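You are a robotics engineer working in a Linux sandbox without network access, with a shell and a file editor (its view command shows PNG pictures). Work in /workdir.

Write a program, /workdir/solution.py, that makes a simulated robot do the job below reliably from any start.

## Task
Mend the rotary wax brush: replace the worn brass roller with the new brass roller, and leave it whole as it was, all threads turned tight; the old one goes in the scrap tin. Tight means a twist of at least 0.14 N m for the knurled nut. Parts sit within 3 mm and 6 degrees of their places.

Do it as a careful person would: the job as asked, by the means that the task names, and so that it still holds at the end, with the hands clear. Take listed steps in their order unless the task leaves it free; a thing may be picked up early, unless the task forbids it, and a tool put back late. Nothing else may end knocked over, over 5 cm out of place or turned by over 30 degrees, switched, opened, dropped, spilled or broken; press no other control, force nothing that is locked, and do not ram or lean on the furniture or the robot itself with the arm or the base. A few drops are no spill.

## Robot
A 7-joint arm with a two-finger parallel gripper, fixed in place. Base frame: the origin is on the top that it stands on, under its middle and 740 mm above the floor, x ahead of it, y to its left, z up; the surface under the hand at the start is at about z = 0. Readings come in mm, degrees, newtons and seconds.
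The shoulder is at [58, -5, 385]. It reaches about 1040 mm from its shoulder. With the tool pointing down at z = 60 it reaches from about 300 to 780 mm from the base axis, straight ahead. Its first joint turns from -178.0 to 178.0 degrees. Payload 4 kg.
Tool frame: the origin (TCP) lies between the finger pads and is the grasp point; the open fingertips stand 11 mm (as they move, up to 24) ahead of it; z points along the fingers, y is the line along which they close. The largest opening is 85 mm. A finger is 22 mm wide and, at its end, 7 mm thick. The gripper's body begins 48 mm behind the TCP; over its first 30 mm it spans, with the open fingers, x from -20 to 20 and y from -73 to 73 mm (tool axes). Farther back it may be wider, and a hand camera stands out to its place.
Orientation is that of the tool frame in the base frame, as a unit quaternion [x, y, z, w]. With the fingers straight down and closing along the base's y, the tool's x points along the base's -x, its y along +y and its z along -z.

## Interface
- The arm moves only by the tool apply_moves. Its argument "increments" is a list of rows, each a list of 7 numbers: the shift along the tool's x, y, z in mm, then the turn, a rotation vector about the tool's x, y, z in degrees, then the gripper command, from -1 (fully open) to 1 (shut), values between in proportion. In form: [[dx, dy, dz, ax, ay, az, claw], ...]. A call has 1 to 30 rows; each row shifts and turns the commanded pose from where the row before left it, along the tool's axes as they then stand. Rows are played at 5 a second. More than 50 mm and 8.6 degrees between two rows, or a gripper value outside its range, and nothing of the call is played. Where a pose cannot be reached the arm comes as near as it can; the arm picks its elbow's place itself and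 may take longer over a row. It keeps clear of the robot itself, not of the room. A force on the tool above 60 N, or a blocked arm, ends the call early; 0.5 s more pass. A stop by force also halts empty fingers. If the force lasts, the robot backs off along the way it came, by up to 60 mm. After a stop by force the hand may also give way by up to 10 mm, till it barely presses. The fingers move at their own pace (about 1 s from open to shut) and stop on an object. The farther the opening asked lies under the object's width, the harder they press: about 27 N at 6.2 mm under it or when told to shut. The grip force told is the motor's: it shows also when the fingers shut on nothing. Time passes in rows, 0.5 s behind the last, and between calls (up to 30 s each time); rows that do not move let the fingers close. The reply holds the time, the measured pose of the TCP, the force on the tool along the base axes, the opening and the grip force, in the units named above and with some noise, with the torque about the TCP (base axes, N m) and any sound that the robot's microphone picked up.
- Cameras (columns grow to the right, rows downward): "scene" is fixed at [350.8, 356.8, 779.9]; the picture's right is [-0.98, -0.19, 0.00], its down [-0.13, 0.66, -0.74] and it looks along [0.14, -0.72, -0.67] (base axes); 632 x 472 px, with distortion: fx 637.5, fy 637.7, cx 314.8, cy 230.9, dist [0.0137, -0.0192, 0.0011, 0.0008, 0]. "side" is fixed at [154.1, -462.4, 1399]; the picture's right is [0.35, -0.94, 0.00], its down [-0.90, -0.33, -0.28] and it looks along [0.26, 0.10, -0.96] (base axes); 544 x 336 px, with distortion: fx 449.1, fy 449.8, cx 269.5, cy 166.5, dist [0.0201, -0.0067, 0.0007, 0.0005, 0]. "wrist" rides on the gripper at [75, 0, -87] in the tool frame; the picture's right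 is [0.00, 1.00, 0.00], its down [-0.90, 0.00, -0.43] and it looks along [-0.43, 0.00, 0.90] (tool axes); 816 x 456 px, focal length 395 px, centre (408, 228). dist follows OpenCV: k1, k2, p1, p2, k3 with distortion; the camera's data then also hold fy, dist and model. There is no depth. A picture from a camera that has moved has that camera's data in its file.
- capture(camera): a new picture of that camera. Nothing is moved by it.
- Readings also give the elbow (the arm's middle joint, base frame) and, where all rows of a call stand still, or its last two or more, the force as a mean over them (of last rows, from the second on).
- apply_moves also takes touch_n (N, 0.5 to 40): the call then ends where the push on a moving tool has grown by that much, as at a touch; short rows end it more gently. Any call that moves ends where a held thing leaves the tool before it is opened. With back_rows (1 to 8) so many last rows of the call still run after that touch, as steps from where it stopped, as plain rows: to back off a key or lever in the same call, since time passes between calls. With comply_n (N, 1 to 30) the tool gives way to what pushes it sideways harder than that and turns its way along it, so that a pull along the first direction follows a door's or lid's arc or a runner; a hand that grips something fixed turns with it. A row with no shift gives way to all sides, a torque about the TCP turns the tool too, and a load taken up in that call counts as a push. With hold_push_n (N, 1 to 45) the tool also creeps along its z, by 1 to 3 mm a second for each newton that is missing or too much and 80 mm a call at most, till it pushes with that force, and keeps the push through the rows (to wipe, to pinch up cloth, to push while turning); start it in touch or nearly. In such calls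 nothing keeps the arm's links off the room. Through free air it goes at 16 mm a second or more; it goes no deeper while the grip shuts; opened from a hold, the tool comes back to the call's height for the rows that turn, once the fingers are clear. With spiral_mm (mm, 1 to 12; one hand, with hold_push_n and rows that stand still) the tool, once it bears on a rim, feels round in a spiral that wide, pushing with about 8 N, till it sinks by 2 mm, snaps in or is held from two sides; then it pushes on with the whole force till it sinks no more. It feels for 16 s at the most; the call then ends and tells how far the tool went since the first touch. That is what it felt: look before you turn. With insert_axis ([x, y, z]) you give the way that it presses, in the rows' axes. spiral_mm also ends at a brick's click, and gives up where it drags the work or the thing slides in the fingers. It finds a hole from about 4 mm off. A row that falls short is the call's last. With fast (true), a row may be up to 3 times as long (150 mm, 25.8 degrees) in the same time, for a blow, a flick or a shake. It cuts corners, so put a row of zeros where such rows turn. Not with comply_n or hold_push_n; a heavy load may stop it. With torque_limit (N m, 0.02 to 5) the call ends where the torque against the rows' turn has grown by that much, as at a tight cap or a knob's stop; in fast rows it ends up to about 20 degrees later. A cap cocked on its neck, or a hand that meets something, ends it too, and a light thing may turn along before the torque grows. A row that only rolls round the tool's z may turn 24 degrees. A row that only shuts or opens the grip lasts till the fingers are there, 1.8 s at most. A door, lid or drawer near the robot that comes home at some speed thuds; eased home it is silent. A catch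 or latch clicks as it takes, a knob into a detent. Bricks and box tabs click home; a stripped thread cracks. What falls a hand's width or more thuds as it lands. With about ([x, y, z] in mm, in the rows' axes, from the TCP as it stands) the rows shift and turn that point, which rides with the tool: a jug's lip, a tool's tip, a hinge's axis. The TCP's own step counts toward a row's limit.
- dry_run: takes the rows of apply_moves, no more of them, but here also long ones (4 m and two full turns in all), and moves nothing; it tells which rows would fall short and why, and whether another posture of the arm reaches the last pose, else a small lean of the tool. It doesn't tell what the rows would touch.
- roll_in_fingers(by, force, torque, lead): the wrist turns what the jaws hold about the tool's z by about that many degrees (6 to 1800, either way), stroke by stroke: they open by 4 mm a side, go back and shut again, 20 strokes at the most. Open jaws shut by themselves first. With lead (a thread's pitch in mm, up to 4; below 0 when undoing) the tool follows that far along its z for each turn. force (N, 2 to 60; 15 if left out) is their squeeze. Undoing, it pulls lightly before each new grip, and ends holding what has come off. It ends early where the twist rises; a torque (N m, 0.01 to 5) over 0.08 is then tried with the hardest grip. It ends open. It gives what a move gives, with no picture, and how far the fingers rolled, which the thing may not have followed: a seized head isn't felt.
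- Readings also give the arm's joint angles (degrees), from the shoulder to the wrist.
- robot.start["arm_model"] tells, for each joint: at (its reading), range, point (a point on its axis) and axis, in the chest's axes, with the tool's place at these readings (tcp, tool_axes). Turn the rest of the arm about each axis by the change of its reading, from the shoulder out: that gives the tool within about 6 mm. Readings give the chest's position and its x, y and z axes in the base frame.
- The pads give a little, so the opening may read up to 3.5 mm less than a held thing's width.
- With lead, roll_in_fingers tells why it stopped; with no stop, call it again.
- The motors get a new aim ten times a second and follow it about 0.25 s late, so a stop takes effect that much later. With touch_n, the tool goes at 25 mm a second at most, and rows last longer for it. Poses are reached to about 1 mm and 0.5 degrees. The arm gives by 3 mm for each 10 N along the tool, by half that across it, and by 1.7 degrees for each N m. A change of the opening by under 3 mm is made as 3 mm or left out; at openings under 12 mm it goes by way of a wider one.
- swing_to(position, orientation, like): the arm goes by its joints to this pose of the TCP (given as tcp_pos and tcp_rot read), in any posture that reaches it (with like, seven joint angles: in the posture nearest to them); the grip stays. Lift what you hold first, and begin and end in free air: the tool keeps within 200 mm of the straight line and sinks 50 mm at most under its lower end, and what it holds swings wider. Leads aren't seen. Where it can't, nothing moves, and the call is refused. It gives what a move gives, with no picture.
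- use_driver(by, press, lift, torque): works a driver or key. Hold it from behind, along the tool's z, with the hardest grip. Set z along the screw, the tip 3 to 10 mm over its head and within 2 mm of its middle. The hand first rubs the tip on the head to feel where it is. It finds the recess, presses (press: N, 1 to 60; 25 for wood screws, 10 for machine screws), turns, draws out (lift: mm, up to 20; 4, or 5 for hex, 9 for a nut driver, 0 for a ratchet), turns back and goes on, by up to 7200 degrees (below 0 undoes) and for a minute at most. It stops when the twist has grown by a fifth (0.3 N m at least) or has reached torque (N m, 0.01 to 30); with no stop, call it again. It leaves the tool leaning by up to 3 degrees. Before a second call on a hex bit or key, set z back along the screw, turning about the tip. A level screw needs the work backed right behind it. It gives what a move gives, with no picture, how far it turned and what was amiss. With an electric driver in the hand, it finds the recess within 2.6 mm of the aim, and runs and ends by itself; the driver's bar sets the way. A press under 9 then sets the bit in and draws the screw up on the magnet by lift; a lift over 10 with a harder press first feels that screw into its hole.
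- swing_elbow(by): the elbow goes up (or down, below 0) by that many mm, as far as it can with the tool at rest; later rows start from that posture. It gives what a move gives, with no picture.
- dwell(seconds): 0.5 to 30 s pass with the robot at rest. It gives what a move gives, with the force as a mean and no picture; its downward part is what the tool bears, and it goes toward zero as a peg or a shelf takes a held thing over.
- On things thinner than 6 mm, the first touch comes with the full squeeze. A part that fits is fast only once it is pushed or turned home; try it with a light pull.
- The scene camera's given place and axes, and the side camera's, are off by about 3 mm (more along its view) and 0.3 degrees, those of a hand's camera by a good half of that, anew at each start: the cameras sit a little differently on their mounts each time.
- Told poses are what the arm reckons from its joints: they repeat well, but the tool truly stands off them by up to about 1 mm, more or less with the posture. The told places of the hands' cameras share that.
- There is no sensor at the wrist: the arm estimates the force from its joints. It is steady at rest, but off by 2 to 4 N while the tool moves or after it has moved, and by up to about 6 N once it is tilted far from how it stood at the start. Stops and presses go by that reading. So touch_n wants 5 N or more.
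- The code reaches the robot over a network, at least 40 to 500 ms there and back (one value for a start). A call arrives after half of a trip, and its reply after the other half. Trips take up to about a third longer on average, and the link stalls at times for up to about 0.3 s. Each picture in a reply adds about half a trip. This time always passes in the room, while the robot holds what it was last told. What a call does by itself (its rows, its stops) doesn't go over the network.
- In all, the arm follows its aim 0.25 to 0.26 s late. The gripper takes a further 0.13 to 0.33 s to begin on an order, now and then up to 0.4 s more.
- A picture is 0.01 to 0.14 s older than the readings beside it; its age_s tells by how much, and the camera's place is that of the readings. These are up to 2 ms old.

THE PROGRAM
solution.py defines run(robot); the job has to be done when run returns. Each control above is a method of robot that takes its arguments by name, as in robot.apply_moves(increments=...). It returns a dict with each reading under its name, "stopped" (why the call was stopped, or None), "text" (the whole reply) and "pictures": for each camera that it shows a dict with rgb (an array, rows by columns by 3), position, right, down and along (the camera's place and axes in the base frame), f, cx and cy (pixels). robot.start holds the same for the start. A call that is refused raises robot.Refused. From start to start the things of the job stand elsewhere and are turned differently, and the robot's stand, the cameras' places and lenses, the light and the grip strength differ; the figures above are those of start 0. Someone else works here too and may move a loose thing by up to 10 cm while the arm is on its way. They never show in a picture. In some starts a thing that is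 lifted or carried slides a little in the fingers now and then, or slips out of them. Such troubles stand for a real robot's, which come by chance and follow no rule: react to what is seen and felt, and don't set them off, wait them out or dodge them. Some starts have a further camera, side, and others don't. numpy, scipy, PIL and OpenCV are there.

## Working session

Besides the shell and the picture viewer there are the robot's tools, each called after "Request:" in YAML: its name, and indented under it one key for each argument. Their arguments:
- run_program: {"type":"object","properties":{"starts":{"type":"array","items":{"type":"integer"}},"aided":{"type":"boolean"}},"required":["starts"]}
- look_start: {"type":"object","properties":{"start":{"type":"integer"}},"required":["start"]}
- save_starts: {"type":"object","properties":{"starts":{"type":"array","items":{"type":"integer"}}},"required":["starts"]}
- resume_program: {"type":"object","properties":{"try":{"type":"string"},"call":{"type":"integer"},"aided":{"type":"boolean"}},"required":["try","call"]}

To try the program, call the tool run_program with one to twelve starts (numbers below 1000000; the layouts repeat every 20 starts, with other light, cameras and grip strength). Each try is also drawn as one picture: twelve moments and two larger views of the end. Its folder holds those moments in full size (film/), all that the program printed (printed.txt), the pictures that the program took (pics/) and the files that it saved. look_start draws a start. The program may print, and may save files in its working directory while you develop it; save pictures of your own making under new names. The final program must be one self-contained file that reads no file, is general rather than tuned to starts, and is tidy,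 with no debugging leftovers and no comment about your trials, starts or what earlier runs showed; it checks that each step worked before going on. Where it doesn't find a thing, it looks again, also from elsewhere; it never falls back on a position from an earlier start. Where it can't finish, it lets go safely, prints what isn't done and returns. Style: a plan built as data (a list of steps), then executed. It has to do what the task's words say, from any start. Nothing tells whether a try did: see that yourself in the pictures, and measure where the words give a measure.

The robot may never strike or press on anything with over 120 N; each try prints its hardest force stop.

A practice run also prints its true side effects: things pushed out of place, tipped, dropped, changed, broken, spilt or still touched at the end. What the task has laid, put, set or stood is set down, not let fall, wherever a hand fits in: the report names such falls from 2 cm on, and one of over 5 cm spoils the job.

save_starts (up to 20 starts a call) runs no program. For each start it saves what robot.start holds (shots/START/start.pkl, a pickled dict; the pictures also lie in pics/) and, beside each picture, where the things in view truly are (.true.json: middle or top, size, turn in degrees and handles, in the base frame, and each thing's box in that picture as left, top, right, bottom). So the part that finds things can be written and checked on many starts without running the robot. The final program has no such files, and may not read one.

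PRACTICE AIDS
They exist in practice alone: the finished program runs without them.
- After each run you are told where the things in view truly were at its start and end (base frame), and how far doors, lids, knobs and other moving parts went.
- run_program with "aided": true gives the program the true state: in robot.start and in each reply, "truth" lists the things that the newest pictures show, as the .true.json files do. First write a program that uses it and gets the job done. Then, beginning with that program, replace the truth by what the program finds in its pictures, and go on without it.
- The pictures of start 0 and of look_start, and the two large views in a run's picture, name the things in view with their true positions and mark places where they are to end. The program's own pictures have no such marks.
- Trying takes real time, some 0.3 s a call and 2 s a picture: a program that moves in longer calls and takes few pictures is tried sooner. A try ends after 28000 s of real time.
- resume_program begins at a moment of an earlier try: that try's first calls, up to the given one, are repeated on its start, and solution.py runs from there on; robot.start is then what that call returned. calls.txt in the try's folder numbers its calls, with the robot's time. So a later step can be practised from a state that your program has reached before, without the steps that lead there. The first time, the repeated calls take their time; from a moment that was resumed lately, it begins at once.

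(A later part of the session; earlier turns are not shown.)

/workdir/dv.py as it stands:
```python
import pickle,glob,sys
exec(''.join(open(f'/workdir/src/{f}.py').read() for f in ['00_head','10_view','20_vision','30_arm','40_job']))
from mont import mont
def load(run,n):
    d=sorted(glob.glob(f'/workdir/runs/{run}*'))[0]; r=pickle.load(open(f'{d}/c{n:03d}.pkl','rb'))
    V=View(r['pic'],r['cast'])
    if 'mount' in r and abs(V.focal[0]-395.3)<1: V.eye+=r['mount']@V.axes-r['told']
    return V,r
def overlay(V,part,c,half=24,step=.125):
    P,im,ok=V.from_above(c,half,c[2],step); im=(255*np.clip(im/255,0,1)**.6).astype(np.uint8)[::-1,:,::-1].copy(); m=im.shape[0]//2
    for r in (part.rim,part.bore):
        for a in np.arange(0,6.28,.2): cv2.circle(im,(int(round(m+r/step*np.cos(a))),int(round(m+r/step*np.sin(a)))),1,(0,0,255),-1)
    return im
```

```bash
cd /workdir && cat src/30_arm.py
```

```text
# ---------------------------------------------------------------- the arm

def tool_axes(heading, lean):
    """Fingers down, then leaning towards the camera's side, which faces `heading`."""
    heading, lean = np.broadcast_arrays(heading, lean)
    angles = np.stack([heading, 0 * heading + 180.0, lean], -1)
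    return Rotation.from_euler("ZXY", angles, degrees=True).as_matrix()


def fingertip(opening):
    """How far the fingertips stand ahead of the TCP."""
    return np.sqrt(57.5 ** 2 - (opening / 2 - 5.5) ** 2) - 33.0


def hand_spheres(places, axes, opening):
    """The hand, its camera and the wrist at these poses, as spheres: x, y, z and radius."""
    half, tip = opening / 2, fingertip(opening)
    pairs = [(0, half + 2, tip - 9, 12), (0, half + 7, tip - 32, 15), (0, half + 11, -38, 19),
             (0, 52, -64, 23), (0, 20, -66, 22), (62, 26, -160, 36), (84, 8, -102, 24)]
    body = [(0, 0, -110, 44), (0, 0, -155, 48), (0, 0, -205, 48), (0, 0, -255, 52), (0, 0, -310, 70)]
    spheres = np.array(body + pairs + [(x, -y, z, r) for x, y, z, r in pairs], float)
    centres = places[:, None] + spheres[:, :3] @ axes.transpose(0, 2, 1)
    return np.dstack([centres, np.tile(spheres[:, 3], (len(places), 1))])


def box(centre, heading, half_length, half_width, top, rounding=0.0):
    """An obstacle that stands on the table; a cylinder is a box that is all rounding."""
    return (centre[0], centre[1], heading, half_length, half_width, top, rounding)


def clearance(spheres, boxes):
    """The least gap between each set of spheres (..., n, 4) and any of the boxes."""
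    x, y, heading, half_length, half_width, top, rounding = np.array(boxes, float).T
    s = spheres[..., None]
    flat = (s[..., 0, :] - x + 1j * (s[..., 1, :] - y)) * np.exp(-1j * np.radians(heading))
    du, dv = np.abs(flat.real) - half_length, np.abs(flat.imag) - half_width
    side = np.hypot(np.maximum(du, 0), np.maximum(dv, 0)) + np.minimum(np.maximum(du, dv), 0) - rounding
    over = s[..., 2, :] - top
    gap = np.hypot(np.maximum(side, 0), np.maximum(over, 0)) + np.minimum(np.maximum(side, over), 0)
    return (gap - s[..., 3, :]).min(axis=(-1, -2))


class Arm:
    """Moves the tool to poses given by place, heading and lean, and keeps track of its aim."""

    def __init__(self, robot):
        self.robot, self.claw = robot, -1.0
        model = robot.start["arm_model"]
        points = np.array(model["point"], float)
        self.shoulder = at(points[0], robot.start["chest position"][2] + points[1][2])
        self.upper, self.fore, self.hand = (float(np.linalg.norm(a - b)) for a, b in (
            (points[3], points[1]), (points[5], points[3]), (np.array(model["tcp"]), points[5])))
        self.limits = np.array(model["range"], float)
        self.missed = []         # poses that proved to be out of reach
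        self.cramped = False     # whether the posture has just kept the arm from a pose
        self.adopt(robot.start)

    def adopt(self, reply):
        """Takes the measured pose for the aim, as after a call that chose its own end."""
        self.reply = reply
        self.aim, self.axes = self.place, Rotation.from_quat(reply["tcp_rot"]).as_matrix()
        return reply

    @property
    def place(self):
        return np.array(self.reply["tcp_pos"], float)

    @property
    def opening(self):
        return self.reply["opening"]

    @property
    def gripping(self):
        return self.reply["grasp_force"] > 3

    @property
    def heading(self):
        return float(np.degrees(np.arctan2(self.axes[0, 1], -self.axes[1, 1])))

    @property
    def lean(self):
        return float(np.degrees(np.arctan2(self.axes[2, 0], -self.axes[2, 2])))

    def joints(self, places, axes):
        """Joint angles for these poses with the elbow straight up."""
        reach = places - self.hand * axes[..., 2] - self.shoulder
        length = np.linalg.norm(reach, axis=-1)
        swivel = np.arctan2(reach[..., 1], reach[..., 0])
        bend = np.arccos(np.clip((length ** 2 - self.upper ** 2 - self.fore ** 2) / (2 * self.upper * self.fore), -1, 1))
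        lift = np.arccos(reach[..., 2] / length) - np.arctan2(self.fore * np.sin(bend), self.upper + self.fore * np.cos(bend))
        forearm = Rotation.from_euler("ZY", np.stack([swivel, lift + bend], -1).reshape(-1, 2)).as_matrix()
        w = (forearm.transpose(0, 2, 1) @ axes.reshape(-1, 3, 3)).reshape(axes.shape)
        wrist = (-np.arctan2(w[..., 1, 2], w[..., 0, 2]), np.arccos(np.clip(w[..., 2, 2], -1, 1)),
                 np.arctan2(w[..., 2, 1], w[..., 2, 0]))
        return np.degrees(np.stack([swivel, lift, 0 * lift, bend, *wrist], -1))

    def ease(self, places, axes):
        """How many degrees these poses stay clear of joint ends, of a straight shoulder, elbow
        or wrist, and of the post on the left of the robot's stand."""
        q = self.joints(places, axes)
        ends = np.minimum(q - self.limits[:, 0], self.limits[:, 1] - q) - [0, 0, 0, 0, 35, 0, 0]
        ease = np.minimum.reduce([ends.min(axis=-1), (q[..., 1::2] - [0, 12, 5]).min(axis=-1), 80 - q[..., 0]])
        for place, pose in self.missed:
            alike = (np.linalg.norm((places - place)[..., :2], axis=-1) < 40) & ((axes * pose).sum(axis=(-1, -2)) > 2.8)
            ease = np.where(alike, np.minimum(ease, 2.0), ease)
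        return ease

    def raise_elbow(self, slack=14.0):
        """Rows let the elbow wander sideways; this brings it back to the top."""
        top = self.shoulder[2] + self.upper * np.cos(np.radians(self.joints(self.aim, self.axes)[1]))
        if top - self.reply["elbow"][2] > slack:
            with suppress(self.robot.Refused):
                self.reply = self.robot.swing_elbow(by=float(top - self.reply["elbow"][2] + 20))

    def path(self, place, heading, lean, step):
        """Waypoints to a pose. The hand turns the way its last joint has room for, and
        straightens up on the way if that is easier to reach."""
        now, then = self.reply["joint angles"], self.joints(place, tool_axes(heading, lean))
        turn = wrap(heading - self.heading)
        if abs(turn) > 20:
            hint = then[6] - now[6] + then[0] - self.joints(self.aim, self.axes)[0]
            turn = hint + wrap(turn - hint)
        options = []
        for dip in (0.0, 0.5, 1.0) if abs(turn) > 20 else (0.0,):
            swing = abs(turn) + abs(lean - self.lean) + np.pi * dip * max(lean, self.lean)
            count = max(1, int(np.ceil(max(np.linalg.norm(place - self.aim) / step, swing / 7.5))))
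            t = np.arange(1, count + 1) / count
            places = self.aim + t[:, None] * (place - self.aim)
            axes = tool_axes(self.heading + t * turn, (self.lean + t * (lean - self.lean)) * (1 - dip * np.sin(np.pi * t)))
            options.append((min(self.ease(places, axes).min(), 8.0) - dip, places, axes))
        return max(options, key=lambda option: option[0])[1:]

    def go(self, place, heading=None, lean=None, step=40.0, **options):
        """Moves in rows of `step`. Says whether the arm went all the way without a stop."""
        heading, lean = self.heading if heading is None else heading, self.lean if lean is None else lean
        places, axes = self.path(np.asarray(place, float), heading, lean, step)
        far = not options and (apart(place, self.aim) > 60 or abs(wrap(heading - self.heading)) > 20)
        for part in np.array_split(np.arange(len(places)), np.ceil(len(places) / (9 if far else 30))):
            rows = []
            for p, a in zip(places[part], axes[part]):
                turn = Rotation.from_matrix(self.axes.T @ a).as_rotvec(degrees=True)
                rows.append([*map(float, (p - self.aim) @ self.axes), *map(float, turn), self.claw])
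                self.aim, self.axes = p, a
            self.reply = self.robot.apply_moves(increments=rows, **options)
            if self.reply["stopped"] or np.linalg.norm(self.place - self.aim) > (4 if options else 8):
                self.adopt(self.reply)
                if not self.reply["stopped"] and "out of reach" in self.reply["text"]:
                    self.cramped = True
                    self.missed.append((places[-1], axes[-1]))
                return False
            if far:
                self.raise_elbow()
        return True

    def trim(self, within=0.6):
        """In free air, takes out what the measured place differs from the aim."""
        for _ in range(3):
            error = self.aim - self.place
            size = np.linalg.norm(error * [1, 1, 0.6])
            if size < within:
                break
            row = [*map(float, (0.9 if size > 1.5 else 0.5) * error @ self.axes), 0, 0, 0, self.claw]
            self.reply = self.robot.apply_moves(increments=[row])

    def swing(self, place, heading, lean):
        """Goes by the joints into the elbow-up posture, or by rows where that is refused."""
        axes = tool_axes(heading, lean)
        with suppress(self.robot.Refused):
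            self.adopt(self.robot.swing_to(position=place.tolist(), like=self.joints(place, axes).tolist(),
                                           orientation=Rotation.from_matrix(axes).as_quat().tolist()))
            self.cramped = False
        return self.go(place, heading, lean)

    def fingers(self, opening):
        self.claw = float(np.clip(1 - 2 * opening / 85.0, -1, 1))
        self.reply = self.robot.apply_moves(increments=[[0, 0, 0, 0, 0, 0, self.claw]])

    def roll(self, **options):
        reply = self.adopt(self.robot.roll_in_fingers(**options))
        self.claw = 1.0 if self.gripping else 1 - 2 * reply["opening"] / 85.0
        return reply
```

```bash
cd /workdir && sed -n 1,420p src/40_job.py
```

```text
# ---------------------------------------------------------------- the scene

WRIST_CAMERA = np.array([0.0, -30.2, -110.8])      # from the TCP, in the camera's own axes
HEADINGS = np.arange(-180.0, 180.0, 10.0)
HIGH = SHAFT_TOP + 64.0      # TCP height at which a held roller passes over the brush
EASY = np.array([520.0, 0.0, 400.0])     # a place for the TCP in easy reach, above everything
LOOK = 100.0                 # TCP height at which the open hand passes over loose parts
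ROOM = 16.0                  # by how much the open fingers are wider than a part


def grip_offset(part, heading, lean):
    """From the middle of a part's underside to the TCP that grips it. Rollers are taken near
    their top, flat parts with the lowest corner of the fingers just clear of what they lie on."""
    if part.bore == 0:
        return (part.height - 4.0) * UP
    tip, s, c = fingertip(part.width), np.sin(np.radians(lean)), np.cos(np.radians(lean))
    return at(-level(heading) * (tip * s - 11 * c) * (lean > 1), 2.2 + tip * c + 11 * s)


def high_over(point):
    """A place for the TCP above everything and in easy reach, as near over this point as may be."""
    return at(level(bearing(point)) * np.clip(np.hypot(point[0], point[1]), 450, 620), EASY[2])


class Scene:
    """Where things are, and from where the hand can get at them."""

    def __init__(self, arm, axis, along, tin):
        self.arm, self.axis, self.along, self.tin = arm, axis, along, tin
        self.feet = {}       # the middle of each part's underside; held and lost parts are left out

    def on_shaft(self, part):
        return part in self.feet and apart(self.feet[part], self.axis) < 10

    def loose(self):
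        return [part for part in self.feet if not self.on_shaft(part)]

    def board_point(self, u, v, z):
        return at(self.axis + u * level(self.along) + v * level(self.along + 90), z)

    def in_tin(self, point):
        return within_box(point, *self.tin, TIN)

    def is_open(self, point):
        """Whether a loose part can lie here: not in the brush's block, and before the leaflet."""
        block = within_box(point, self.axis, self.along, (2 * BLOCK_HALF, 2 * BLOCK_HALF))
        return not block and not within_box(point, self.board_point(0, 400, 0), self.along, (520, 420))

    def ground(self, point):
        """The point below this one on which a part would stand."""
        on_board = within_box(point, self.axis, self.along, BOARD)
        return at(point, TIN_FLOOR if self.in_tin(point) else BOARD_TOP if on_board else 0.0)

    def obstacles(self, without=None, brush=True):
        """The robot's stand, the slope of the leaflet behind the board, and all that is on the board."""
        boxes = [box((20, 43), 0, 112, 178, 105), box((-50, 165), 0, 0, 0, 900, 45)]
        boxes += [box(self.board_point(0, front + 100, 0), self.along, 340, 100, top)
                  for front, top in ((155, 70), (190, 140), (225, 210), (260, 270))]
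        if brush:
            boxes += [box(self.axis, self.along, BLOCK_HALF, BLOCK_HALF, BLOCK_TOP),
                      box(self.axis, 0, 0, 0, 75, 40), box(self.axis, 0, 0, 0, SHAFT_TOP, 27)]
        middle, heading = self.tin
        for turn in (0, 90, 180, 270):
            out, length = TIN if turn % 180 == 0 else TIN[::-1]
            boxes.append(box(middle + out / 2 * level(heading + turn), heading + turn, 1, length / 2, TIN_RIM))
        return boxes + [box(self.feet[part], 0, 0, 0, self.feet[part][2] + part.height, part.width / 2)
                        for part in self.loose() if part != without]

    def rate(self, part, foot, lean, headings, boxes):
        """Rates the headings with which the hand could hold a part that stands at `foot`.
        Below 0, the hand would touch something or the arm would not reach."""
        axes = tool_axes(headings, lean)
        places = foot + np.array([grip_offset(part, h, lean) for h in headings])
        gap = clearance(hand_spheres(places, axes, part.width + ROOM), boxes)
        ease = np.minimum(self.arm.ease(places, axes), self.arm.ease(places * [1, 1, 0] + HIGH * UP, axes))
        return (np.minimum(gap, 22) + np.minimum(ease, 22) + 12 * np.minimum(gap - 3, 0)
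                + 6 * np.minimum(ease - 5, 0) - 0.02 * np.abs(wrap(headings - self.arm.heading)))

    def best_heading(self, part, foot, lean, headings=HEADINGS):
        """The best heading for a part at `foot`, and its rating."""
        rating = self.rate(part, foot, lean, headings, self.obstacles(part, apart(foot, self.axis) > 10))
        return float(headings[rating.argmax()]), float(rating.max())

    def best_grip(self, part):
        """Heading and lean for a loose part: with its own lean, unless there is no room for that."""
        choices = [(*self.best_heading(part, self.feet[part], lean), lean) for lean in (part.lean, 20.0, 0.0)]
        heading, _, lean = max(choices, key=lambda c: c[1] if c[2] == part.lean else min(c[1], 8 + 0.05 * c[1]))
        return heading, lean

    def free_spot(self, part, lean, view):
        """A place on the board with room to set a part down and take it again, and a heading for it."""
        boxes, choices = self.obstacles(part), []
        for u in np.arange(-240, 241, 24.0):
            for v in np.arange(-90, 91, 22.5):
                foot = self.board_point(u, v, BOARD_TOP)
                gap = clearance(np.array([[*foot, part.width / 2]]), boxes)
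                if gap < 22 or self.in_tin(foot):
                    continue
                ratings = [self.rate(part, foot, l, HEADINGS, boxes) for l in dict.fromkeys((lean, part.lean))]
                rgb, seen = view.around(foot, np.arange(0, 36, 5.0), np.arange(0, 6.2, 0.4))
                score = (min(r.max() for r in ratings) + 0.3 * min(gap, 55) - 0.03 * np.hypot(u, v)
                         - 0.1 * max(abs(v) - 70, 0) + 12 * np.mean(greenness(rgb) * seen) ** 4)
                choices.append((score, foot, float(HEADINGS[ratings[0].argmax()])))
        if not choices:
            raise Trouble(f"there is no room on the board for the {part.name}")
        return max(choices, key=lambda choice: choice[0])[1:]

    def sight(self, view, part, near, within):
        """Looks for a loose part that stands upright, and notes its place."""
        for face in find_faces(view, part, at(near, self.ground(near)[2] + part.height), within):
            foot = self.ground(view.at_height(face, BOARD_TOP + part.height))
            foot = at(view.at_height(face, foot[2] + part.height), foot[2])
            taken = any(apart(foot, self.feet[other]) < 20 for other in self.loose() if other != part)
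            in_hand = self.arm.gripping and np.linalg.norm(view.project(face) - view.project(self.arm.place)) < 110
            if self.is_open(foot) and not taken and not in_hand and stands_free(view, face, part):
                self.feet[part] = foot
                return True
        return False

    def refresh(self, view):
        for part in self.loose():
            self.sight(view, part, self.feet[part], 120)


# ---------------------------------------------------------------- the job

class Job:
    """The steps of the job. Each takes things as it finds them, so it can be tried again."""

    def __init__(self, robot):
        self.robot, self.arm = robot, Arm(robot)
        first = View(robot.start["pictures"]["wrist"])
        self.told_error = first.eye - self.arm.place - WRIST_CAMERA @ first.axes
        self.mount, self.cast = np.zeros(3), None    # the wrist camera's error in its own axes, and its tint
        self.board = self.scene = None
        self.flats = None        # heading of the flats of the shaft
        self.held = None
        self.offset = None       # from the held part's underside to the TCP, in tool axes
        self.seen_at = None      # where in the picture its top face was last seen
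        self.firm = True         # whether the held part is trusted to sit level
        self.lost_at = None
        self.tight = False

    # ---- looking

    def look(self):
        view = View(self.robot.capture(camera="wrist")["pictures"]["wrist"], self.cast)
        view.eye += self.mount @ view.axes - self.told_error
        return view

    def overviews(self, near):
        """Pictures from high above: of this place, then of the whole board from several sides."""
        middle, along = self.board
        stations = [(near, along + 90), (near, along), (middle, along + 45)]
        stations += [(middle + u * level(along), along + turn) for turn in (90, 0) for u in (-170, 170)]
        for centre, heading in stations:
            place = high_over(centre)
            heading = max((heading, heading + 180), key=lambda h: self.arm.ease(place, tool_axes(h, 15.0)))
            if self.arm.aim[2] < HIGH + 60:
                self.go(at(self.arm.aim, HIGH + 60))
            if not self.arm.swing(place, heading, 15.0) and self.arm.place[2] < HIGH:
                raise Trouble("the arm stopped on its way up")
            yield self.look()

    def seen_on_shaft(self, view, part, z):
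        """The top face of a part, if it is on the shaft with its underside at about this height."""
        top = at(self.scene.axis, z + part.height)
        face, share = fit_face(view, part, top)
        if share > 0.62 and abs(face[2] - top[2]) < 7 and has_colour(view, face, part):
            face = view.at_height(face, top[2])
            return face if apart(face, top) < 3 else None
        return None

    def nut_height(self):
        """Of its underside on the stud, from where the slanted line of sight meets the axis."""
        view, axis = self.look(), self.scene.axis
        for lift in (THREAD / 2, 0.0, THREAD):
            face = find_face(view, NUT, at(axis, NUT.seat + NUT.height + lift), 8)
            if face is not None:
                ray = face - view.eye
                return view.eye[2] + ray[2] * ((axis - view.eye)[:2] @ ray[:2]) / (ray[:2] @ ray[:2]) - NUT.height
        return None

    def locate(self, part):
        """Finds a part whose place is not known."""
        scene = self.scene
        if part == self.held or part in scene.feet:
            return
        self.arm.fingers(85)
        if apart(self.lost_at, scene.axis) < 25:
            foot = at(scene.axis, part.seat)
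            self.travel(at(foot, HIGH), scene.best_heading(COLLAR, foot, LEAN)[0], LEAN)
            view = self.look()
            for z in (part.seat, max(HEX_TOP, part.seat + THREAD)):
                if self.seen_on_shaft(view, part, z) is not None:
                    scene.feet[part] = at(foot, z)
                    return
        for view in self.overviews(self.lost_at):
            if scene.sight(view, part, self.lost_at, 130) or scene.sight(view, part, scene.axis, 400):
                return scene.refresh(view)
        raise Trouble(f"the {part.name} is nowhere to be seen")

    def see_held(self):
        """Measures where the part sits in the fingers, and whether it has slid since the
        last look. Gives the picture and the part's top face."""
        part, view = self.held, self.look()
        expected = self.held_foot() + part.height * UP
        face = find_face(view, part, expected, 18)
        if face is None:
            self.firm = False
            return view, expected
        sunk = abs(face[2] - expected[2]) > 5.5
        if sunk or (self.seen_at is not None and np.linalg.norm(view.project(face) - self.seen_at) > 4.5):
            self.firm = False
        face = face if sunk else view.at_height(face, expected[2])
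        self.offset, self.seen_at = (self.arm.place - face + part.height * UP) @ self.arm.axes, view.project(face)
        return view, face

    # ---- moving

    def holds(self):
        return abs(self.arm.opening - self.held.width) < 4.5 and self.arm.gripping

    def check_grip(self):
        if self.held and not self.holds():
            raise Trouble(f"the {self.held.name} is not in the fingers")

    def held_foot(self):
        return self.arm.place - self.arm.axes @ self.offset

    def place_for(self, foot, heading):
        """The TCP's place when the held part stands at `foot`."""
        return foot + tool_axes(heading, self.arm.lean) @ self.offset

    def go(self, place, heading=None, lean=None, step=40.0):
        """A move through free air."""
        arrived = self.arm.go(place, heading, lean, step)
        self.check_grip()
        if not arrived:
            raise Trouble(f"the arm stopped on its way: {self.arm.reply['stopped'] or 'out of reach'}")
        self.arm.trim(1.8)

    def travel(self, place, heading, lean):
        """Level and then down; first up over the brush, if that is in the way."""
        height = max(place[2], self.arm.aim[2])
        way = hand_spheres(*self.arm.path(at(place, height), heading, lean, 15.0), 85.0)
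        if height < HIGH and (self.held or clearance(way, self.scene.obstacles()).min() < 10):
            height = HIGH
        if self.arm.aim[2] < height - 1:
            self.go(at(self.arm.aim, height))
        self.go(at(place, height), heading, lean)
        if place[2] < height - 1:
            self.go(place)

    def feel(self, place, step=4.0, push=7.0, heading=None):
        """A slow move that ends at a touch. Says whether it got to the place."""
        arrived = self.arm.go(place, heading, None, step, touch_n=push)
        self.check_grip()
        return arrived

    def note_loss(self):
        if self.held and not self.holds():
            self.lost_at = self.held_foot()
            self.let_go()

    def recover(self):
        """After a trouble: notes a lost part, takes the hand straight up and unwinds a cramped arm."""
        arm = self.arm
        self.note_loss()
        if arm.aim[2] < HIGH - 1:
            arm.go(at(arm.aim, HIGH), step=5.0, touch_n=25.0)
        if arm.cramped:
            for _ in range(3):
                arm.raise_elbow(0.0)
                if arm.go(at(arm.aim, EASY[2])):
                    break
                arm.go(arm.aim + 50 * level(bearing(EASY - arm.aim)), step=5.0, touch_n=8.0)
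            if arm.aim[2] > HIGH - 30:
                place = high_over(self.board[0] if self.board else EASY)
                arm.swing(place, max(HEADINGS, key=lambda h: arm.ease(place, tool_axes(h, arm.lean))), arm.lean)
            self.firm = False
        self.note_loss()

    def give_up(self):
        """Sets down what the hand holds, if need be right below it, and takes the hand away."""
        for action in (self.park, self.park, self.put_below, self.withdraw):
            try:
                action()
            except (Trouble, self.robot.Refused):
                self.recover()

    def put_below(self):
        if self.held:
            self.feel(self.place_for(at(self.held_foot(), -5), self.arm.heading), 5.0)
            self.let_go()

    # ---- taking and leaving parts

    def shut_on(self, part):
        foot = self.scene.feet.pop(part)
        self.arm.fingers(part.width - 9)
        self.now_holds(part, self.arm.place - foot)

    def now_holds(self, part, offset):
        self.held, self.offset, self.seen_at, self.firm = part, offset @ self.arm.axes, None, True
        self.check_grip()

    def let_go(self):
        part, self.held = self.held, None
        self.arm.fingers(part.width + ROOM)

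    def reach_round(self, part):
        """Goes down until the open fingers stand on both sides of the part."""
        place = self.scene.feet[part] + grip_offset(part, self.arm.heading, self.arm.lean)
        self.go(at(place, self.arm.aim[2]))
        if not self.feel(place, 5.0) and self.arm.place[2] > place[2] + 2:
            raise Trouble(f"the fingers met something above the {part.name}")

    def take(self, part):
        self.locate(part)
        if part == self.held:
            return
        if not self.scene.on_shaft(part):
            self.pick_up(part)
        elif part == NUT:
            self.unscrew()
        else:
            self.lift_off(part)

    def over_nut(self):
        """Brings the open, upright fingers round the nut on the stud. Gives the nut's height."""
        axis, grip = self.scene.axis, grip_offset(NUT, 0, 0)
        if apart(self.arm.aim, axis) > 8 or self.arm.lean > 3:
            self.travel(at(axis, HIGH), bearing(axis), 0.0)
        if self.arm.opening < NUT.width + 10 or self.arm.opening > NUT.width + 30:
            self.arm.fingers(NUT.width + ROOM)
        self.go(at(axis, min(self.arm.aim[2], SHAFT_TOP + 34)), lean=0.0)
        height = self.nut_height()
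        if height is None:
            self.lost_at = self.scene.feet.pop(NUT)
            raise Trouble("the nut is not seen on the stud")
        self.scene.feet[NUT] = at(axis, np.clip(height, NUT.seat, NUT.seat + THREAD))
        self.go(self.scene.feet[NUT] + grip, lean=0.0, step=8)
        self.arm.trim()
        return height

    def unscrew(self):
        self.tight = False
        for _ in range(6):
            self.over_nut()
            self.arm.roll(by=-1800, force=30, torque=0.8, lead=-PITCH)
            if self.arm.gripping:
                del self.scene.feet[NUT]
                self.now_holds(NUT, grip_offset(NUT, 0, 0))
                return self.pull_off()
        raise Trouble("the nut does not come off")

    def lift_off(self, part):
        """Takes the topmost part off the shaft."""
        foot = self.scene.feet[part]
        heading, _ = self.scene.best_heading(part, foot, part.lean)
        place = foot + grip_offset(part, heading, part.lean)
        self.arm.fingers(part.width + ROOM)
        self.travel(at(place, HIGH), heading, part.lean)
        self.go(at(place, max(place[2] + 30, 190)))
        view = self.look()
        face = self.seen_on_shaft(view, part, foot[2])
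        if face is not None:
            self.scene.feet[part] = at(face, foot[2])
        if part == NYLON and self.flats is None:
            self.flats = hexagon_turn(view, self.scene.feet[part] + part.height * UP)[0]
        self.reach_round(part)
        self.arm.trim()
        self.shut_on(part)
        self.pull_off()

    def pull_off(self):
        if not self.feel(self.arm.aim + (SHAFT_TOP + 8 - self.held_foot()[2]) * UP, 5.0, 25.0):
            raise Trouble(f"the {self.held.name} sticks on the shaft")

    def pick_up(self, part):
        """Takes a loose part, going by where it is seen from above and from close by."""
        scene = self.scene
        self.arm.fingers(part.width + ROOM)
        for _ in range(5):
            foot = scene.feet[part]
            heading, lean = scene.best_grip(part)
            self.travel(at(foot + grip_offset(part, heading, lean), LOOK), heading, lean)
            if not scene.sight(self.look(), part, foot, 110):
                self.lost_at = scene.feet.pop(part)
                raise Trouble(f"the {part.name} is not where it was")
            if apart(scene.feet[part], foot) > 10:
                continue
            foot = scene.feet[part]
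            self.reach_round(part)
            scene.sight(self.look(), part, foot, 110)
            if apart(scene.feet[part], foot) < 3:
                self.shut_on(part)
                self.see_held()
                return self.go(self.arm.aim + 15 * UP, step=8)
            self.go(at(self.arm.aim, LOOK), step=15)
        raise Trouble(f"the {part.name} does not stay in its place")

    def set_down(self, foot):
        """Lowers the held part from above `foot` until it stands, lets go and looks at it."""
        part, place = self.held, self.place_for(foot, self.arm.heading)
        if self.feel(place + 7 * UP, 5.0):
            self.feel(place - 6 * UP, 1.5, 6.0)
        if self.arm.place[2] > place[2] + 16:
            raise Trouble(f"the {part.name} met something on its way down")
        self.let_go()
        self.lost_at = foot
        self.go(at(self.arm.aim, LOOK), step=20)
        if not self.scene.sight(self.look(), part, foot, 60):
            raise Trouble(f"the {part.name} is not seen where it was set down")

    def park(self):
        """Sets the held part down on a free place of the board."""
```

```bash
cd /workdir && sed -n '421,$p' src/40_job.py; cat src/90_debug.py
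```

```text
        if self.held:
            self.go(at(self.arm.aim, HIGH + 30))
            view, _ = self.see_held()
            self.scene.refresh(view)
            foot, heading = self.scene.free_spot(self.held, self.arm.lean, view)
            self.travel(self.place_for(foot + 50 * UP, heading), heading, self.arm.lean)
            self.set_down(foot)

    def take_level(self, part):
        """Takes a part so that it sits level in a hand that leans as the shaft needs."""
        for _ in range(3):
            self.take(part)
            view, face = self.see_held()
            if self.firm and abs(self.arm.lean - part.lean) < 3:
                return view, face
            self.park()
        raise Trouble(f"the {part.name} does not sit level in the fingers")

    def slide_down(self, height):
        """Lowers the held part over the shaft to this height, wriggling a little where it catches."""
        heading, axis = self.arm.heading, self.scene.axis
        self.go(self.place_for(at(axis, SHAFT_TOP + 4), heading))
        self.arm.trim()
        nudges = [(0, 0), (0, 4), (0, -4)] if self.held.bore == 0 else [(0, 0)]
        for shift, turn in nudges + [(1.3 * level(heading + angle), 0) for angle in (0, 180, 90, 270)]:
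            goal = self.place_for(at(axis + shift, height), heading + turn)
            if turn or np.any(shift):
                self.feel(at(goal, self.arm.aim[2] + 2.5), 1.5, 15.0, heading + turn)
            if self.arm.aim[2] < goal[2] + 7 or self.feel(goal + 6 * UP, 3.0, 9.0):
                self.feel(goal - 5 * UP, 1.5, 7.0)
            if self.arm.place[2] < goal[2] + 3:
                return
        self.firm = False
        raise Trouble(f"the {self.held.name} does not go down the shaft")

    # ---- the steps

    def find_work(self):
        """Finds the board in the fixed cameras' pictures, or else with the arm elsewhere."""
        self.arm.fingers(85)
        names = list(self.robot.start["pictures"])
        views = [View(self.robot.start["pictures"][name]) for name in names if name != "wrist"]
        for side in (0, -45, 45, None):
            self.board = find_board(views)
            if self.board is not None:
                return
            if side is not None:
                self.arm.swing(at(480 * level(side), 450), side + 90.0, 15.0)
                views += [View(self.robot.capture(camera=name)["pictures"][name]) for name in names]
        raise Trouble("the work board was not found")

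    def survey(self):
        """Finds the brush, the tin and the new roller on the board."""
        middle, along = self.board
        top = NUT.seat + NUT.height
        nut = tin = None
        for view in self.overviews(middle):
            self.cast = view.cast
            if nut is None:
                nut = find_face(view, NUT, at(middle, top), 80)
                axis = None if nut is None else at(view.at_height(nut, top), 0)
            tin = tin or find_tin(view, middle, 330)
            if nut is not None and tin is not None:
                break
        else:
            raise Trouble("the brush or the tin was not found")
        self.scene = Scene(self.arm, axis, along if (axis - tin[0]) @ level(along) > 0 else along + 180, tin)
        self.lost_at = self.scene.board_point(170, 0, BOARD_TOP)
        if not self.scene.sight(view, NEW, self.lost_at, 220):
            self.locate(NEW)

    def calibrate(self):
        """Looks at the nut from three sides, which gives the shaft's axis and the camera's error:
        across its view from where the nut is seen, and along it from how large the nut looks."""
        scene, top = self.scene, NUT.seat + NUT.height
        outward = bearing(scene.axis)
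        side = np.sign(wrap(self.arm.heading - outward)) or 1.0
        left, right, too_low = [], [], []
        for height, turn in ((70, 90), (11, 90), (11, -90), (11, 0)):
            self.go(at(scene.axis, top + height), outward + side * turn, 0.0)
            view = self.look()
            face = find_face(view, NUT, at(scene.axis, top), 20)
            if face is None:
                raise Trouble("the nut was not seen from all sides")
            scene.axis = at(view.at_height(face, top), 0)
            left.append(np.hstack([np.eye(2), -self.arm.axes[:2, :2]]))
            right.append(scene.axis[:2])
            too_low.append(top - face[2])
        left, right = np.vstack(left[1:]), np.concatenate(right[1:])
        solution = np.linalg.lstsq(left, right, rcond=None)[0]
        if np.abs(left @ solution - right).max() > 1.2:
            raise Trouble("the views of the nut disagree")
        back = (view.eye - face) / (view.eye - face)[2] * np.mean(too_low[1:])
        self.mount = self.mount + view.axes @ (self.arm.axes[:, :2] @ solution[2:] + back)
        scene.axis = at(solution, 0)
        scene.feet.update({part: at(scene.axis, part.seat) for part in (WORN, SPACER, NYLON, COLLAR, NUT)})

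    def put_aside(self, part):
        self.locate(part)
        if part not in self.scene.loose():
            self.take(part)
            self.park()

    def review(self):
        """Looks from high above at the tin and all that lies about."""
        scene = self.scene
        self.park()
        for view in self.overviews(scene.tin[0]):
            tin = find_tin(view, scene.tin[0], 220)
            if tin is not None:
                scene.tin = tin
                return scene.refresh(view)
        raise Trouble("the scrap tin is nowhere to be seen")

    def scrap(self, part):
        """Stands a part in the tin."""
        scene = self.scene
        for _ in range(3):
            self.review()
            self.locate(part)
            if scene.in_tin(scene.feet[part]):
                return
            self.take(part)
            self.see_held()
            foot = at(scene.tin[0], TIN_FLOOR)
            heading, _ = scene.best_heading(part, foot, self.arm.lean)
            self.travel(self.place_for(foot + 50 * UP, heading), heading, self.arm.lean)
            self.set_down(foot)
        raise Trouble(f"the {part.name} is not in the tin")

    def fit(self, part):
        """Slides a part down the shaft onto its seat."""
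        scene = self.scene
        foot, headings = at(scene.axis, part.seat), HEADINGS
        self.locate(part)
        if scene.on_shaft(part) and scene.feet[part][2] == part.seat:
            return
        view, face = self.take_level(part)
        if part.bore == 0:
            headings = self.arm.heading + self.flats - hexagon_turn(view, face)[0] + np.arange(0, 360, 60.0)
        heading, _ = scene.best_heading(part, foot, part.lean, headings)
        self.travel(self.place_for(at(foot, SHAFT_TOP + 18), heading), heading, part.lean)
        view, face = self.see_held()
        if not self.firm:
            raise Trouble(f"the {part.name} has slid in the fingers")
        if part.bore == 0:
            self.go(self.arm.aim, heading + wrap(self.flats - hexagon_turn(view, face)[0], 60))
        self.slide_down(part.seat)
        self.let_go()
        self.lost_at = foot
        self.go(at(self.arm.aim, 225), step=15)
        if self.seen_on_shaft(self.look(), part, part.seat) is None:
            raise Trouble(f"the {part.name} is not seen on its seat")
        scene.feet[part] = foot

    def start_nut(self):
        """Sets the nut on the stud, where the thread begins."""
        scene = self.scene
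        self.locate(NUT)
        if scene.on_shaft(NUT):
            return
        self.take_level(NUT)
        heading = bearing(scene.axis)
        self.travel(self.place_for(at(scene.axis, SHAFT_TOP + 14), heading), heading, 0.0)
        self.see_held()
        if not self.firm:
            raise Trouble("the nut has slid in the fingers")
        self.slide_down(NUT.seat + THREAD)
        self.held, scene.feet[NUT] = None, at(scene.axis, NUT.seat + THREAD)
        self.arm.roll(by=720, force=20, torque=TWISTS[-1], lead=PITCH)

    def tighten(self):
        """Runs the nut down and turns it tight. Where the fingers slip first, less twist is asked."""
        self.start_nut()
        twists = list(TWISTS)
        for _ in range(9):
            left = max(self.over_nut() - NUT.seat, 0.0)
            if self.tight and left < 1.5:
                return
            if self.tight:
                self.unscrew()
                self.firm = False
                raise Trouble("the nut jammed above its seat")
            reply = self.arm.roll(by=float(min(360 * left / PITCH + 300, 1800)), force=20, torque=twists[0], lead=PITCH)
            self.tight = "rose to the torque" in (reply["stopped"] or "")
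            if left < 0.6 and not self.tight and len(twists) > 1:
                twists.pop(0)
        raise Trouble("the nut does not get tight")

    def withdraw(self):
        self.go(at(self.arm.aim, max(self.arm.aim[2], HIGH + 60)), step=15)


PLAN = [
    ("find the work board", Job.find_work),
    ("find the brush, the tin and the new roller", Job.survey),
    ("measure the brush's axis", Job.calibrate),
    ("unscrew the nut and set it aside", Job.put_aside, NUT),
    ("take the collar off", Job.put_aside, COLLAR),
    ("take the nylon roller off", Job.put_aside, NYLON),
    ("take the spacer off", Job.put_aside, SPACER),
    ("put the worn roller in the tin", Job.scrap, WORN),
    ("fit the new roller", Job.fit, NEW),
    ("fit the spacer", Job.fit, SPACER),
    ("fit the nylon roller", Job.fit, NYLON),
    ("fit the collar", Job.fit, COLLAR),
    ("screw the nut on tight", Job.tighten),
    ("take the hand away", Job.withdraw),
]
TRIES = 6


def run(robot):
    job = Job(robot)
    for index, (what, step, *parts) in enumerate(PLAN):
        for _ in range(TRIES):
            try:
                step(job, *parts)
                break
            except (Trouble, robot.Refused) as trouble:
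                print(f"While trying to {what}: {trouble}.")
                job.recover()
        else:
            job.give_up()
            print("Not done: " + "; ".join(entry[0] for entry in PLAN[index:]) + ".")
            return
    print("The brush is mended, its nut is tight and the worn roller is in the tin.")


# ---- development hooks (never part of the final file)
import pickle as _pk, sys as _sys, time as _time
_run = run
_SHORT = {'new brass roller': 'new', 'brush spacer': 'spacer', 'nylon roller': 'nylon', 'clamp collar': 'collar', 'knurled nut': 'nut', 'worn brass roller': 'worn', 'brush handle': 'handle', 'scrap tin': 'tin'}
class _Proxy:
    def __init__(s, r):
        s._r = r; s.start = r.start; s.Refused = r.Refused; s.n = 0; s.log = open('log.txt', 'w'); s.job = None; s.seen = {}
        s.rng = np.random.default_rng(int(abs(r.start['tcp_pos'][0] * 1000 + np.asarray(r.start['pictures']['wrist']['rgb']).sum())))
    def maybe_drop(s, f, name, kw, who):
        j = s.job
        if not (_DROP and name == 'apply_moves' and j.held and j.arm.claw == kw['increments'][-1][6] and len(kw['increments']) >= 2 and 'recover' not in who and s.rng.random() < _DROP and j.held.name.split()[0] in _WHICH):
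            return f(**kw)
        rows = [list(r) for r in kw['increments']]; k = int(s.rng.integers(0, len(rows) - 1)); rows = rows[:k + 4]
        for r in rows[k:]: r[6] = 1 - 2 * (j.held.width + 14) / 85
        f(**dict(kw, increments=rows)); f(increments=[[0] * 6 + [rows[-1][6]]] * 3)
        rep = dict(f(increments=[[0] * 6 + [j.arm.claw]])); rep['stopped'] = 'the held thing left the tool'
        s.log.write(f"   # FORCED DROP {j.held.name} in {who} row {k}/{len(kw['increments'])}\n"); print('   forced drop', j.held.name, 'call', s.n + 1, who, rep['tcp_pos'])
        return rep
    def __getattr__(s, name):
        f = getattr(s._r, name)
        def call(**kw):
            who = []; fr = _sys._getframe(1)
            while fr and fr.f_code.co_name not in ('run',): who.append(fr.f_code.co_name); fr = fr.f_back
            who = '/'.join(w for w in reversed(who) if w not in ('wrapped', 'call', 'take', 'put_aside', 'take_level', 'look'))
            try: rep = s.maybe_drop(f, name, kw, who)
            except s.Refused as e:
                print('   REFUSED', name, who, e); s.log.write(f'REFUSED {name} {who} {e}\n'); raise
            s.n += 1
            ex = [l for l in rep['text'].split('\n') if not l.startswith(('t:', 'tcp_', 'ft_force', 'moment', 'opening', 'grasp_force', 'joint angles', 'elbow', 'chest', 'joints allow', 'mean force', 'stops so far'))]
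            ex = [l.split('; the commanded pose')[0].replace('the force on the tool changed by as much as was asked', 'TOUCH') for l in ex]
            if name == 'roll_in_fingers' and rep['stopped']: ex.append(rep['stopped'][:60])
            k = {a: (len(b) if a == 'increments' else np.round(b, 2).tolist() if a != 'camera' else b) for a, b in kw.items() if a not in ('like', 'orientation')}
            if name == 'capture':
                j = s.job
                _pk.dump({'pic': rep['pictures'][kw['camera']], 'truth': rep.get('truth'), 'who': who, 'tcp': j.arm.place, 'axes': j.arm.axes, 'told': j.told_error, 'mount': j.mount, 'cast': j.cast, 'held': j.held and j.held.name, 'step': s.step, 'axis': j.scene and j.scene.axis}, open(f'c{s.n:03d}.pkl', 'wb'))
                t = {_SHORT[x['name']]: (*map(round, x['centre']), round(x['yaw']), round(x['tilt'])) for x in rep.get('truth') or [] if 'centre' in x and x['name'] in _SHORT}
                new = {a: b for a, b in t.items() if s.seen.get(a) != b}; s.seen.update(t)
                s.log.write(f"{s.n} {who} CAP " + ' '.join(f"{a}({','.join(map(str, b))})" for a, b in new.items()) + '\n')
            else:
                s.log.write(f"{s.n} t{rep.get('t')} {who} {name} {k} p{rep.get('tcp_pos')} F{rep.get('ft_force')} o{rep.get('opening')}/{rep.get('grasp_force')} q{[round(v) for v in rep.get('joint angles',[])]} e{rep.get('elbow',[0]*3)[2]:.0f} a{np.degrees((Rotation.from_quat(rep['tcp_rot']).inv() * Rotation.from_matrix(s.job.arm.axes)).magnitude()):.1f} {ex or ''}\n")
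            s.log.flush()
            return rep
        return call
def _note(*a):
    _P.log.write('   # ' + ' '.join(str(np.round(x, 2).tolist()) if isinstance(x, (np.ndarray, float, np.floating)) else str(x) for x in a) + '\n')
def _spy(name, show, cls=None):
    f = getattr(cls, name) if cls else globals()[name]
    def wrapped(*a, **k):
        r = f(*a, **k); _note(name, *show(a, r)); return r
    if cls: setattr(cls, name, wrapped)
    else: globals()[name] = wrapped
_spy('find_face', lambda a, r: (a[1].name.split()[0], 'near', a[2].round(1), '->', None if r is None else r - a[2]))
_spy('hexagon_turn', lambda a, r: r)
_spy('find_tin', lambda a, r: r or (None,))
_spy('nut_height', lambda a, r: (r,), Job)
_spy('seen_on_shaft', lambda a, r: (a[2].name, None if r is None else r - a[0].scene.axis), Job)
_spy('see_held', lambda a, r: (a[0].firm, a[0].seen_at, a[0].arm.axes @ a[0].offset), Job)
_spy('best_heading', lambda a, r: r, Scene)
_spy('free_spot', lambda a, r: r, Scene)
class _Pickler(_pk.Pickler):
    def persistent_id(s, o):
        if isinstance(o, Part): return 'P' + o.name
        if isinstance(o, Arm): return 'arm'
        if o is Scene: return 'Scene'
def _dump(job):
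    d = {k: v for k, v in vars(job).items() if k not in ('robot', 'arm', 'scene')}
    _Pickler(open(f'state_{_P.n:03d}.pk', 'wb')).dump((_P.step, d, job.scene and vars(job.scene), (job.arm.aim, job.arm.axes, job.arm.claw, job.robot.start.get('arm_model'))))
def run(robot):
    global _P, PLAN
    _P = _Proxy(robot); _P.step = ''; t0 = _time.time()
    init = Job.__init__; first = 0
    if _RESUME:
        import base64, io
        class U(_pk.Unpickler):
            def persistent_load(s, i): return {'P' + p.name: p for p in (NUT, COLLAR, NYLON, SPACER, WORN, NEW)}.get(i)
        step, d, sc, (aim, axes, claw, model) = U(io.BytesIO(base64.b64decode(_RESUME))).load()
        first = [w for w, *_ in PLAN].index(step)
    def wrapped(self, r):
        _P.job = self
        if not _RESUME: return init(self, r)
        r.start = dict(r.start); r.start['arm_model'] = model; r.start.setdefault('chest position', [0, 0, 384.7])
        r.start.setdefault('tcp_pos', aim); r.start.setdefault('tcp_rot', Rotation.from_matrix(axes).as_quat())
        self.robot, self.arm = r, Arm(r); self.arm.aim, self.arm.axes, self.arm.claw = aim, axes, claw
        vars(self).update(d); self.scene = Scene.__new__(Scene); vars(self.scene).update(sc); self.scene.arm = self.arm
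        _P.n = _RESUME_N
        if 'opening' not in r.start: self.arm.reply = r.dwell(seconds=0.5)
    Job.__init__ = wrapped
    def traced(what, f):
        def wrapped(job, *a):
            _P.step = what; _dump(job)
            _P.log.write(f'== {what} (call {_P.n})\n')
            try: return f(job, *a)
            except Exception as e:
                _note('RAISED', type(e).__name__, e); print('   call', _P.n, end=' '); raise
            finally:
                if job.scene: _note('STATE axis', job.scene.axis[:2], 'mount', job.mount, {p.name[:6]: np.round(job.scene.feet[p]).tolist() for p in job.scene.loose()})
        wrapped.__name__ = f.__name__
        return wrapped
    PLAN = [(w, traced(w, f), *a) for w, f, *a in PLAN[first:]]
    _run(_P)
    print('real', round(_time.time() - t0))
```

```bash
cd /workdir && ls runs | tail -30; cat lg.py; cat sl.py; cat ov.py
```

```text
013_start2
013_start4
013_start5
013_start7
013_start8
013_start9
014_start13
014_start14
014_start15
014_start16
014_start17
014_start18
014_start19
014_start24
014_start26
014_start31
014_start32
014_start8
015_start1
015_start10
015_start12
015_start14
015_start15
015_start17
015_start19
015_start22
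015_start3
015_start5
015_start7
015_start8
import sys,glob,re
run=sys.argv[1]; a=int(sys.argv[2]) if len(sys.argv)>2 else 0; b=int(sys.argv[3]) if len(sys.argv)>3 else 99999
flt=sys.argv[4] if len(sys.argv)>4 else None
n=0
for l in open(sorted(glob.glob(f'/workdir/runs/{run}*'))[0]+'/log.txt'):
    l=l.rstrip()
    m=re.match(r'(\d+) ',l)
    if m: n=int(m.group(1))
    if not a<=n<=b: continue
    l=l.replace("apply_moves {'increments': ","r").replace("'touch_n': ","tn").replace('}','').replace(', ',',').replace('/go/go','/go').replace('/feel/go','/feel').replace("'",'').replace('roll_in_fingers ','')
    if flt and not re.search(flt,l): continue
    if not flt and ('trim' in l or 'STATE' in l): continue
    if 'out of' not in l and 'swing' not in l: l=re.sub(r" q\[[^]]*\]","",l)
    print(l[:260])
"""slides (truth of the held part in tool axes changing between pictures) and moved loose parts"""
import sys,glob,pickle,numpy as np
for run in sys.argv[1:]:
  for d in sorted(glob.glob(f'runs/{run}*')):
    prev={}; pos={}
    for f in sorted(glob.glob(d+'/c*.pkl')):
        r=pickle.load(open(f,'rb')); T={x['name']:x for x in r['truth'] or [] if 'centre' in x}
        h=r['held']; h={'spacer':'brush spacer'}.get(h,h)
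        if h in T:
            c=np.array(T[h]['centre'])-r['tcp']; nom={'knurled nut':-18.7,'clamp collar':-22,'brush spacer':-21}.get(h,-18.5)
            if T[h]['tilt']>=2 or abs(c[2]-nom)>2.5: print(d[5:],f[-7:-4],r['who'],h,c.round(1),'tilt',T[h]['tilt'])
            pos.pop(h,None)
        for k,x in T.items():
            if k!=h and x['centre'][2]<40 and 'board' not in k and 'tin' not in k:
                if k in pos and np.linalg.norm(np.array(x['centre'])-pos[k])>4: print(d[5:],f[-7:-4],r['who'],'MOVED',k,np.array(x['centre'])-pos[k],'tilt',x['tilt'])
                pos[k]=np.array(x['centre'])
from dv import *
P={p.name:p for p in (NUT,COLLAR,NYLON,SPACER,WORN,NEW)}
def held_face(V,r):
    p=P[r['held']]; T={x['name']:x for x in r['truth'] or [] if 'centre' in x}; n={'spacer':'brush spacer'}.get(p.name,p.name)
    top=np.array(T[n]['centre'])+[0,0,p.height/2] if n in T else r['tcp']-grip_offset(p,np.degrees(np.arctan2(r['axes'][0,1],-r['axes'][1,1])),p.lean)+p.height*UP
    return p,top,find_face(V,p,top,16)
if __name__=='__main__':
    ims=[]
    for a in sys.argv[1:]:
        run,n=a.split(':'); V,r=load(run,int(n)); p,top,f=held_face(V,r)
        im=cv2.resize(overlay(V,p,top if f is None else f,27),(270,270)); cv2.putText(im,f"{a[9:]} {None if f is None else (f-top).round(1)}",(2,14),0,.45,(0,255,255),1); ims.append(im)
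    mont(ims,6)
```

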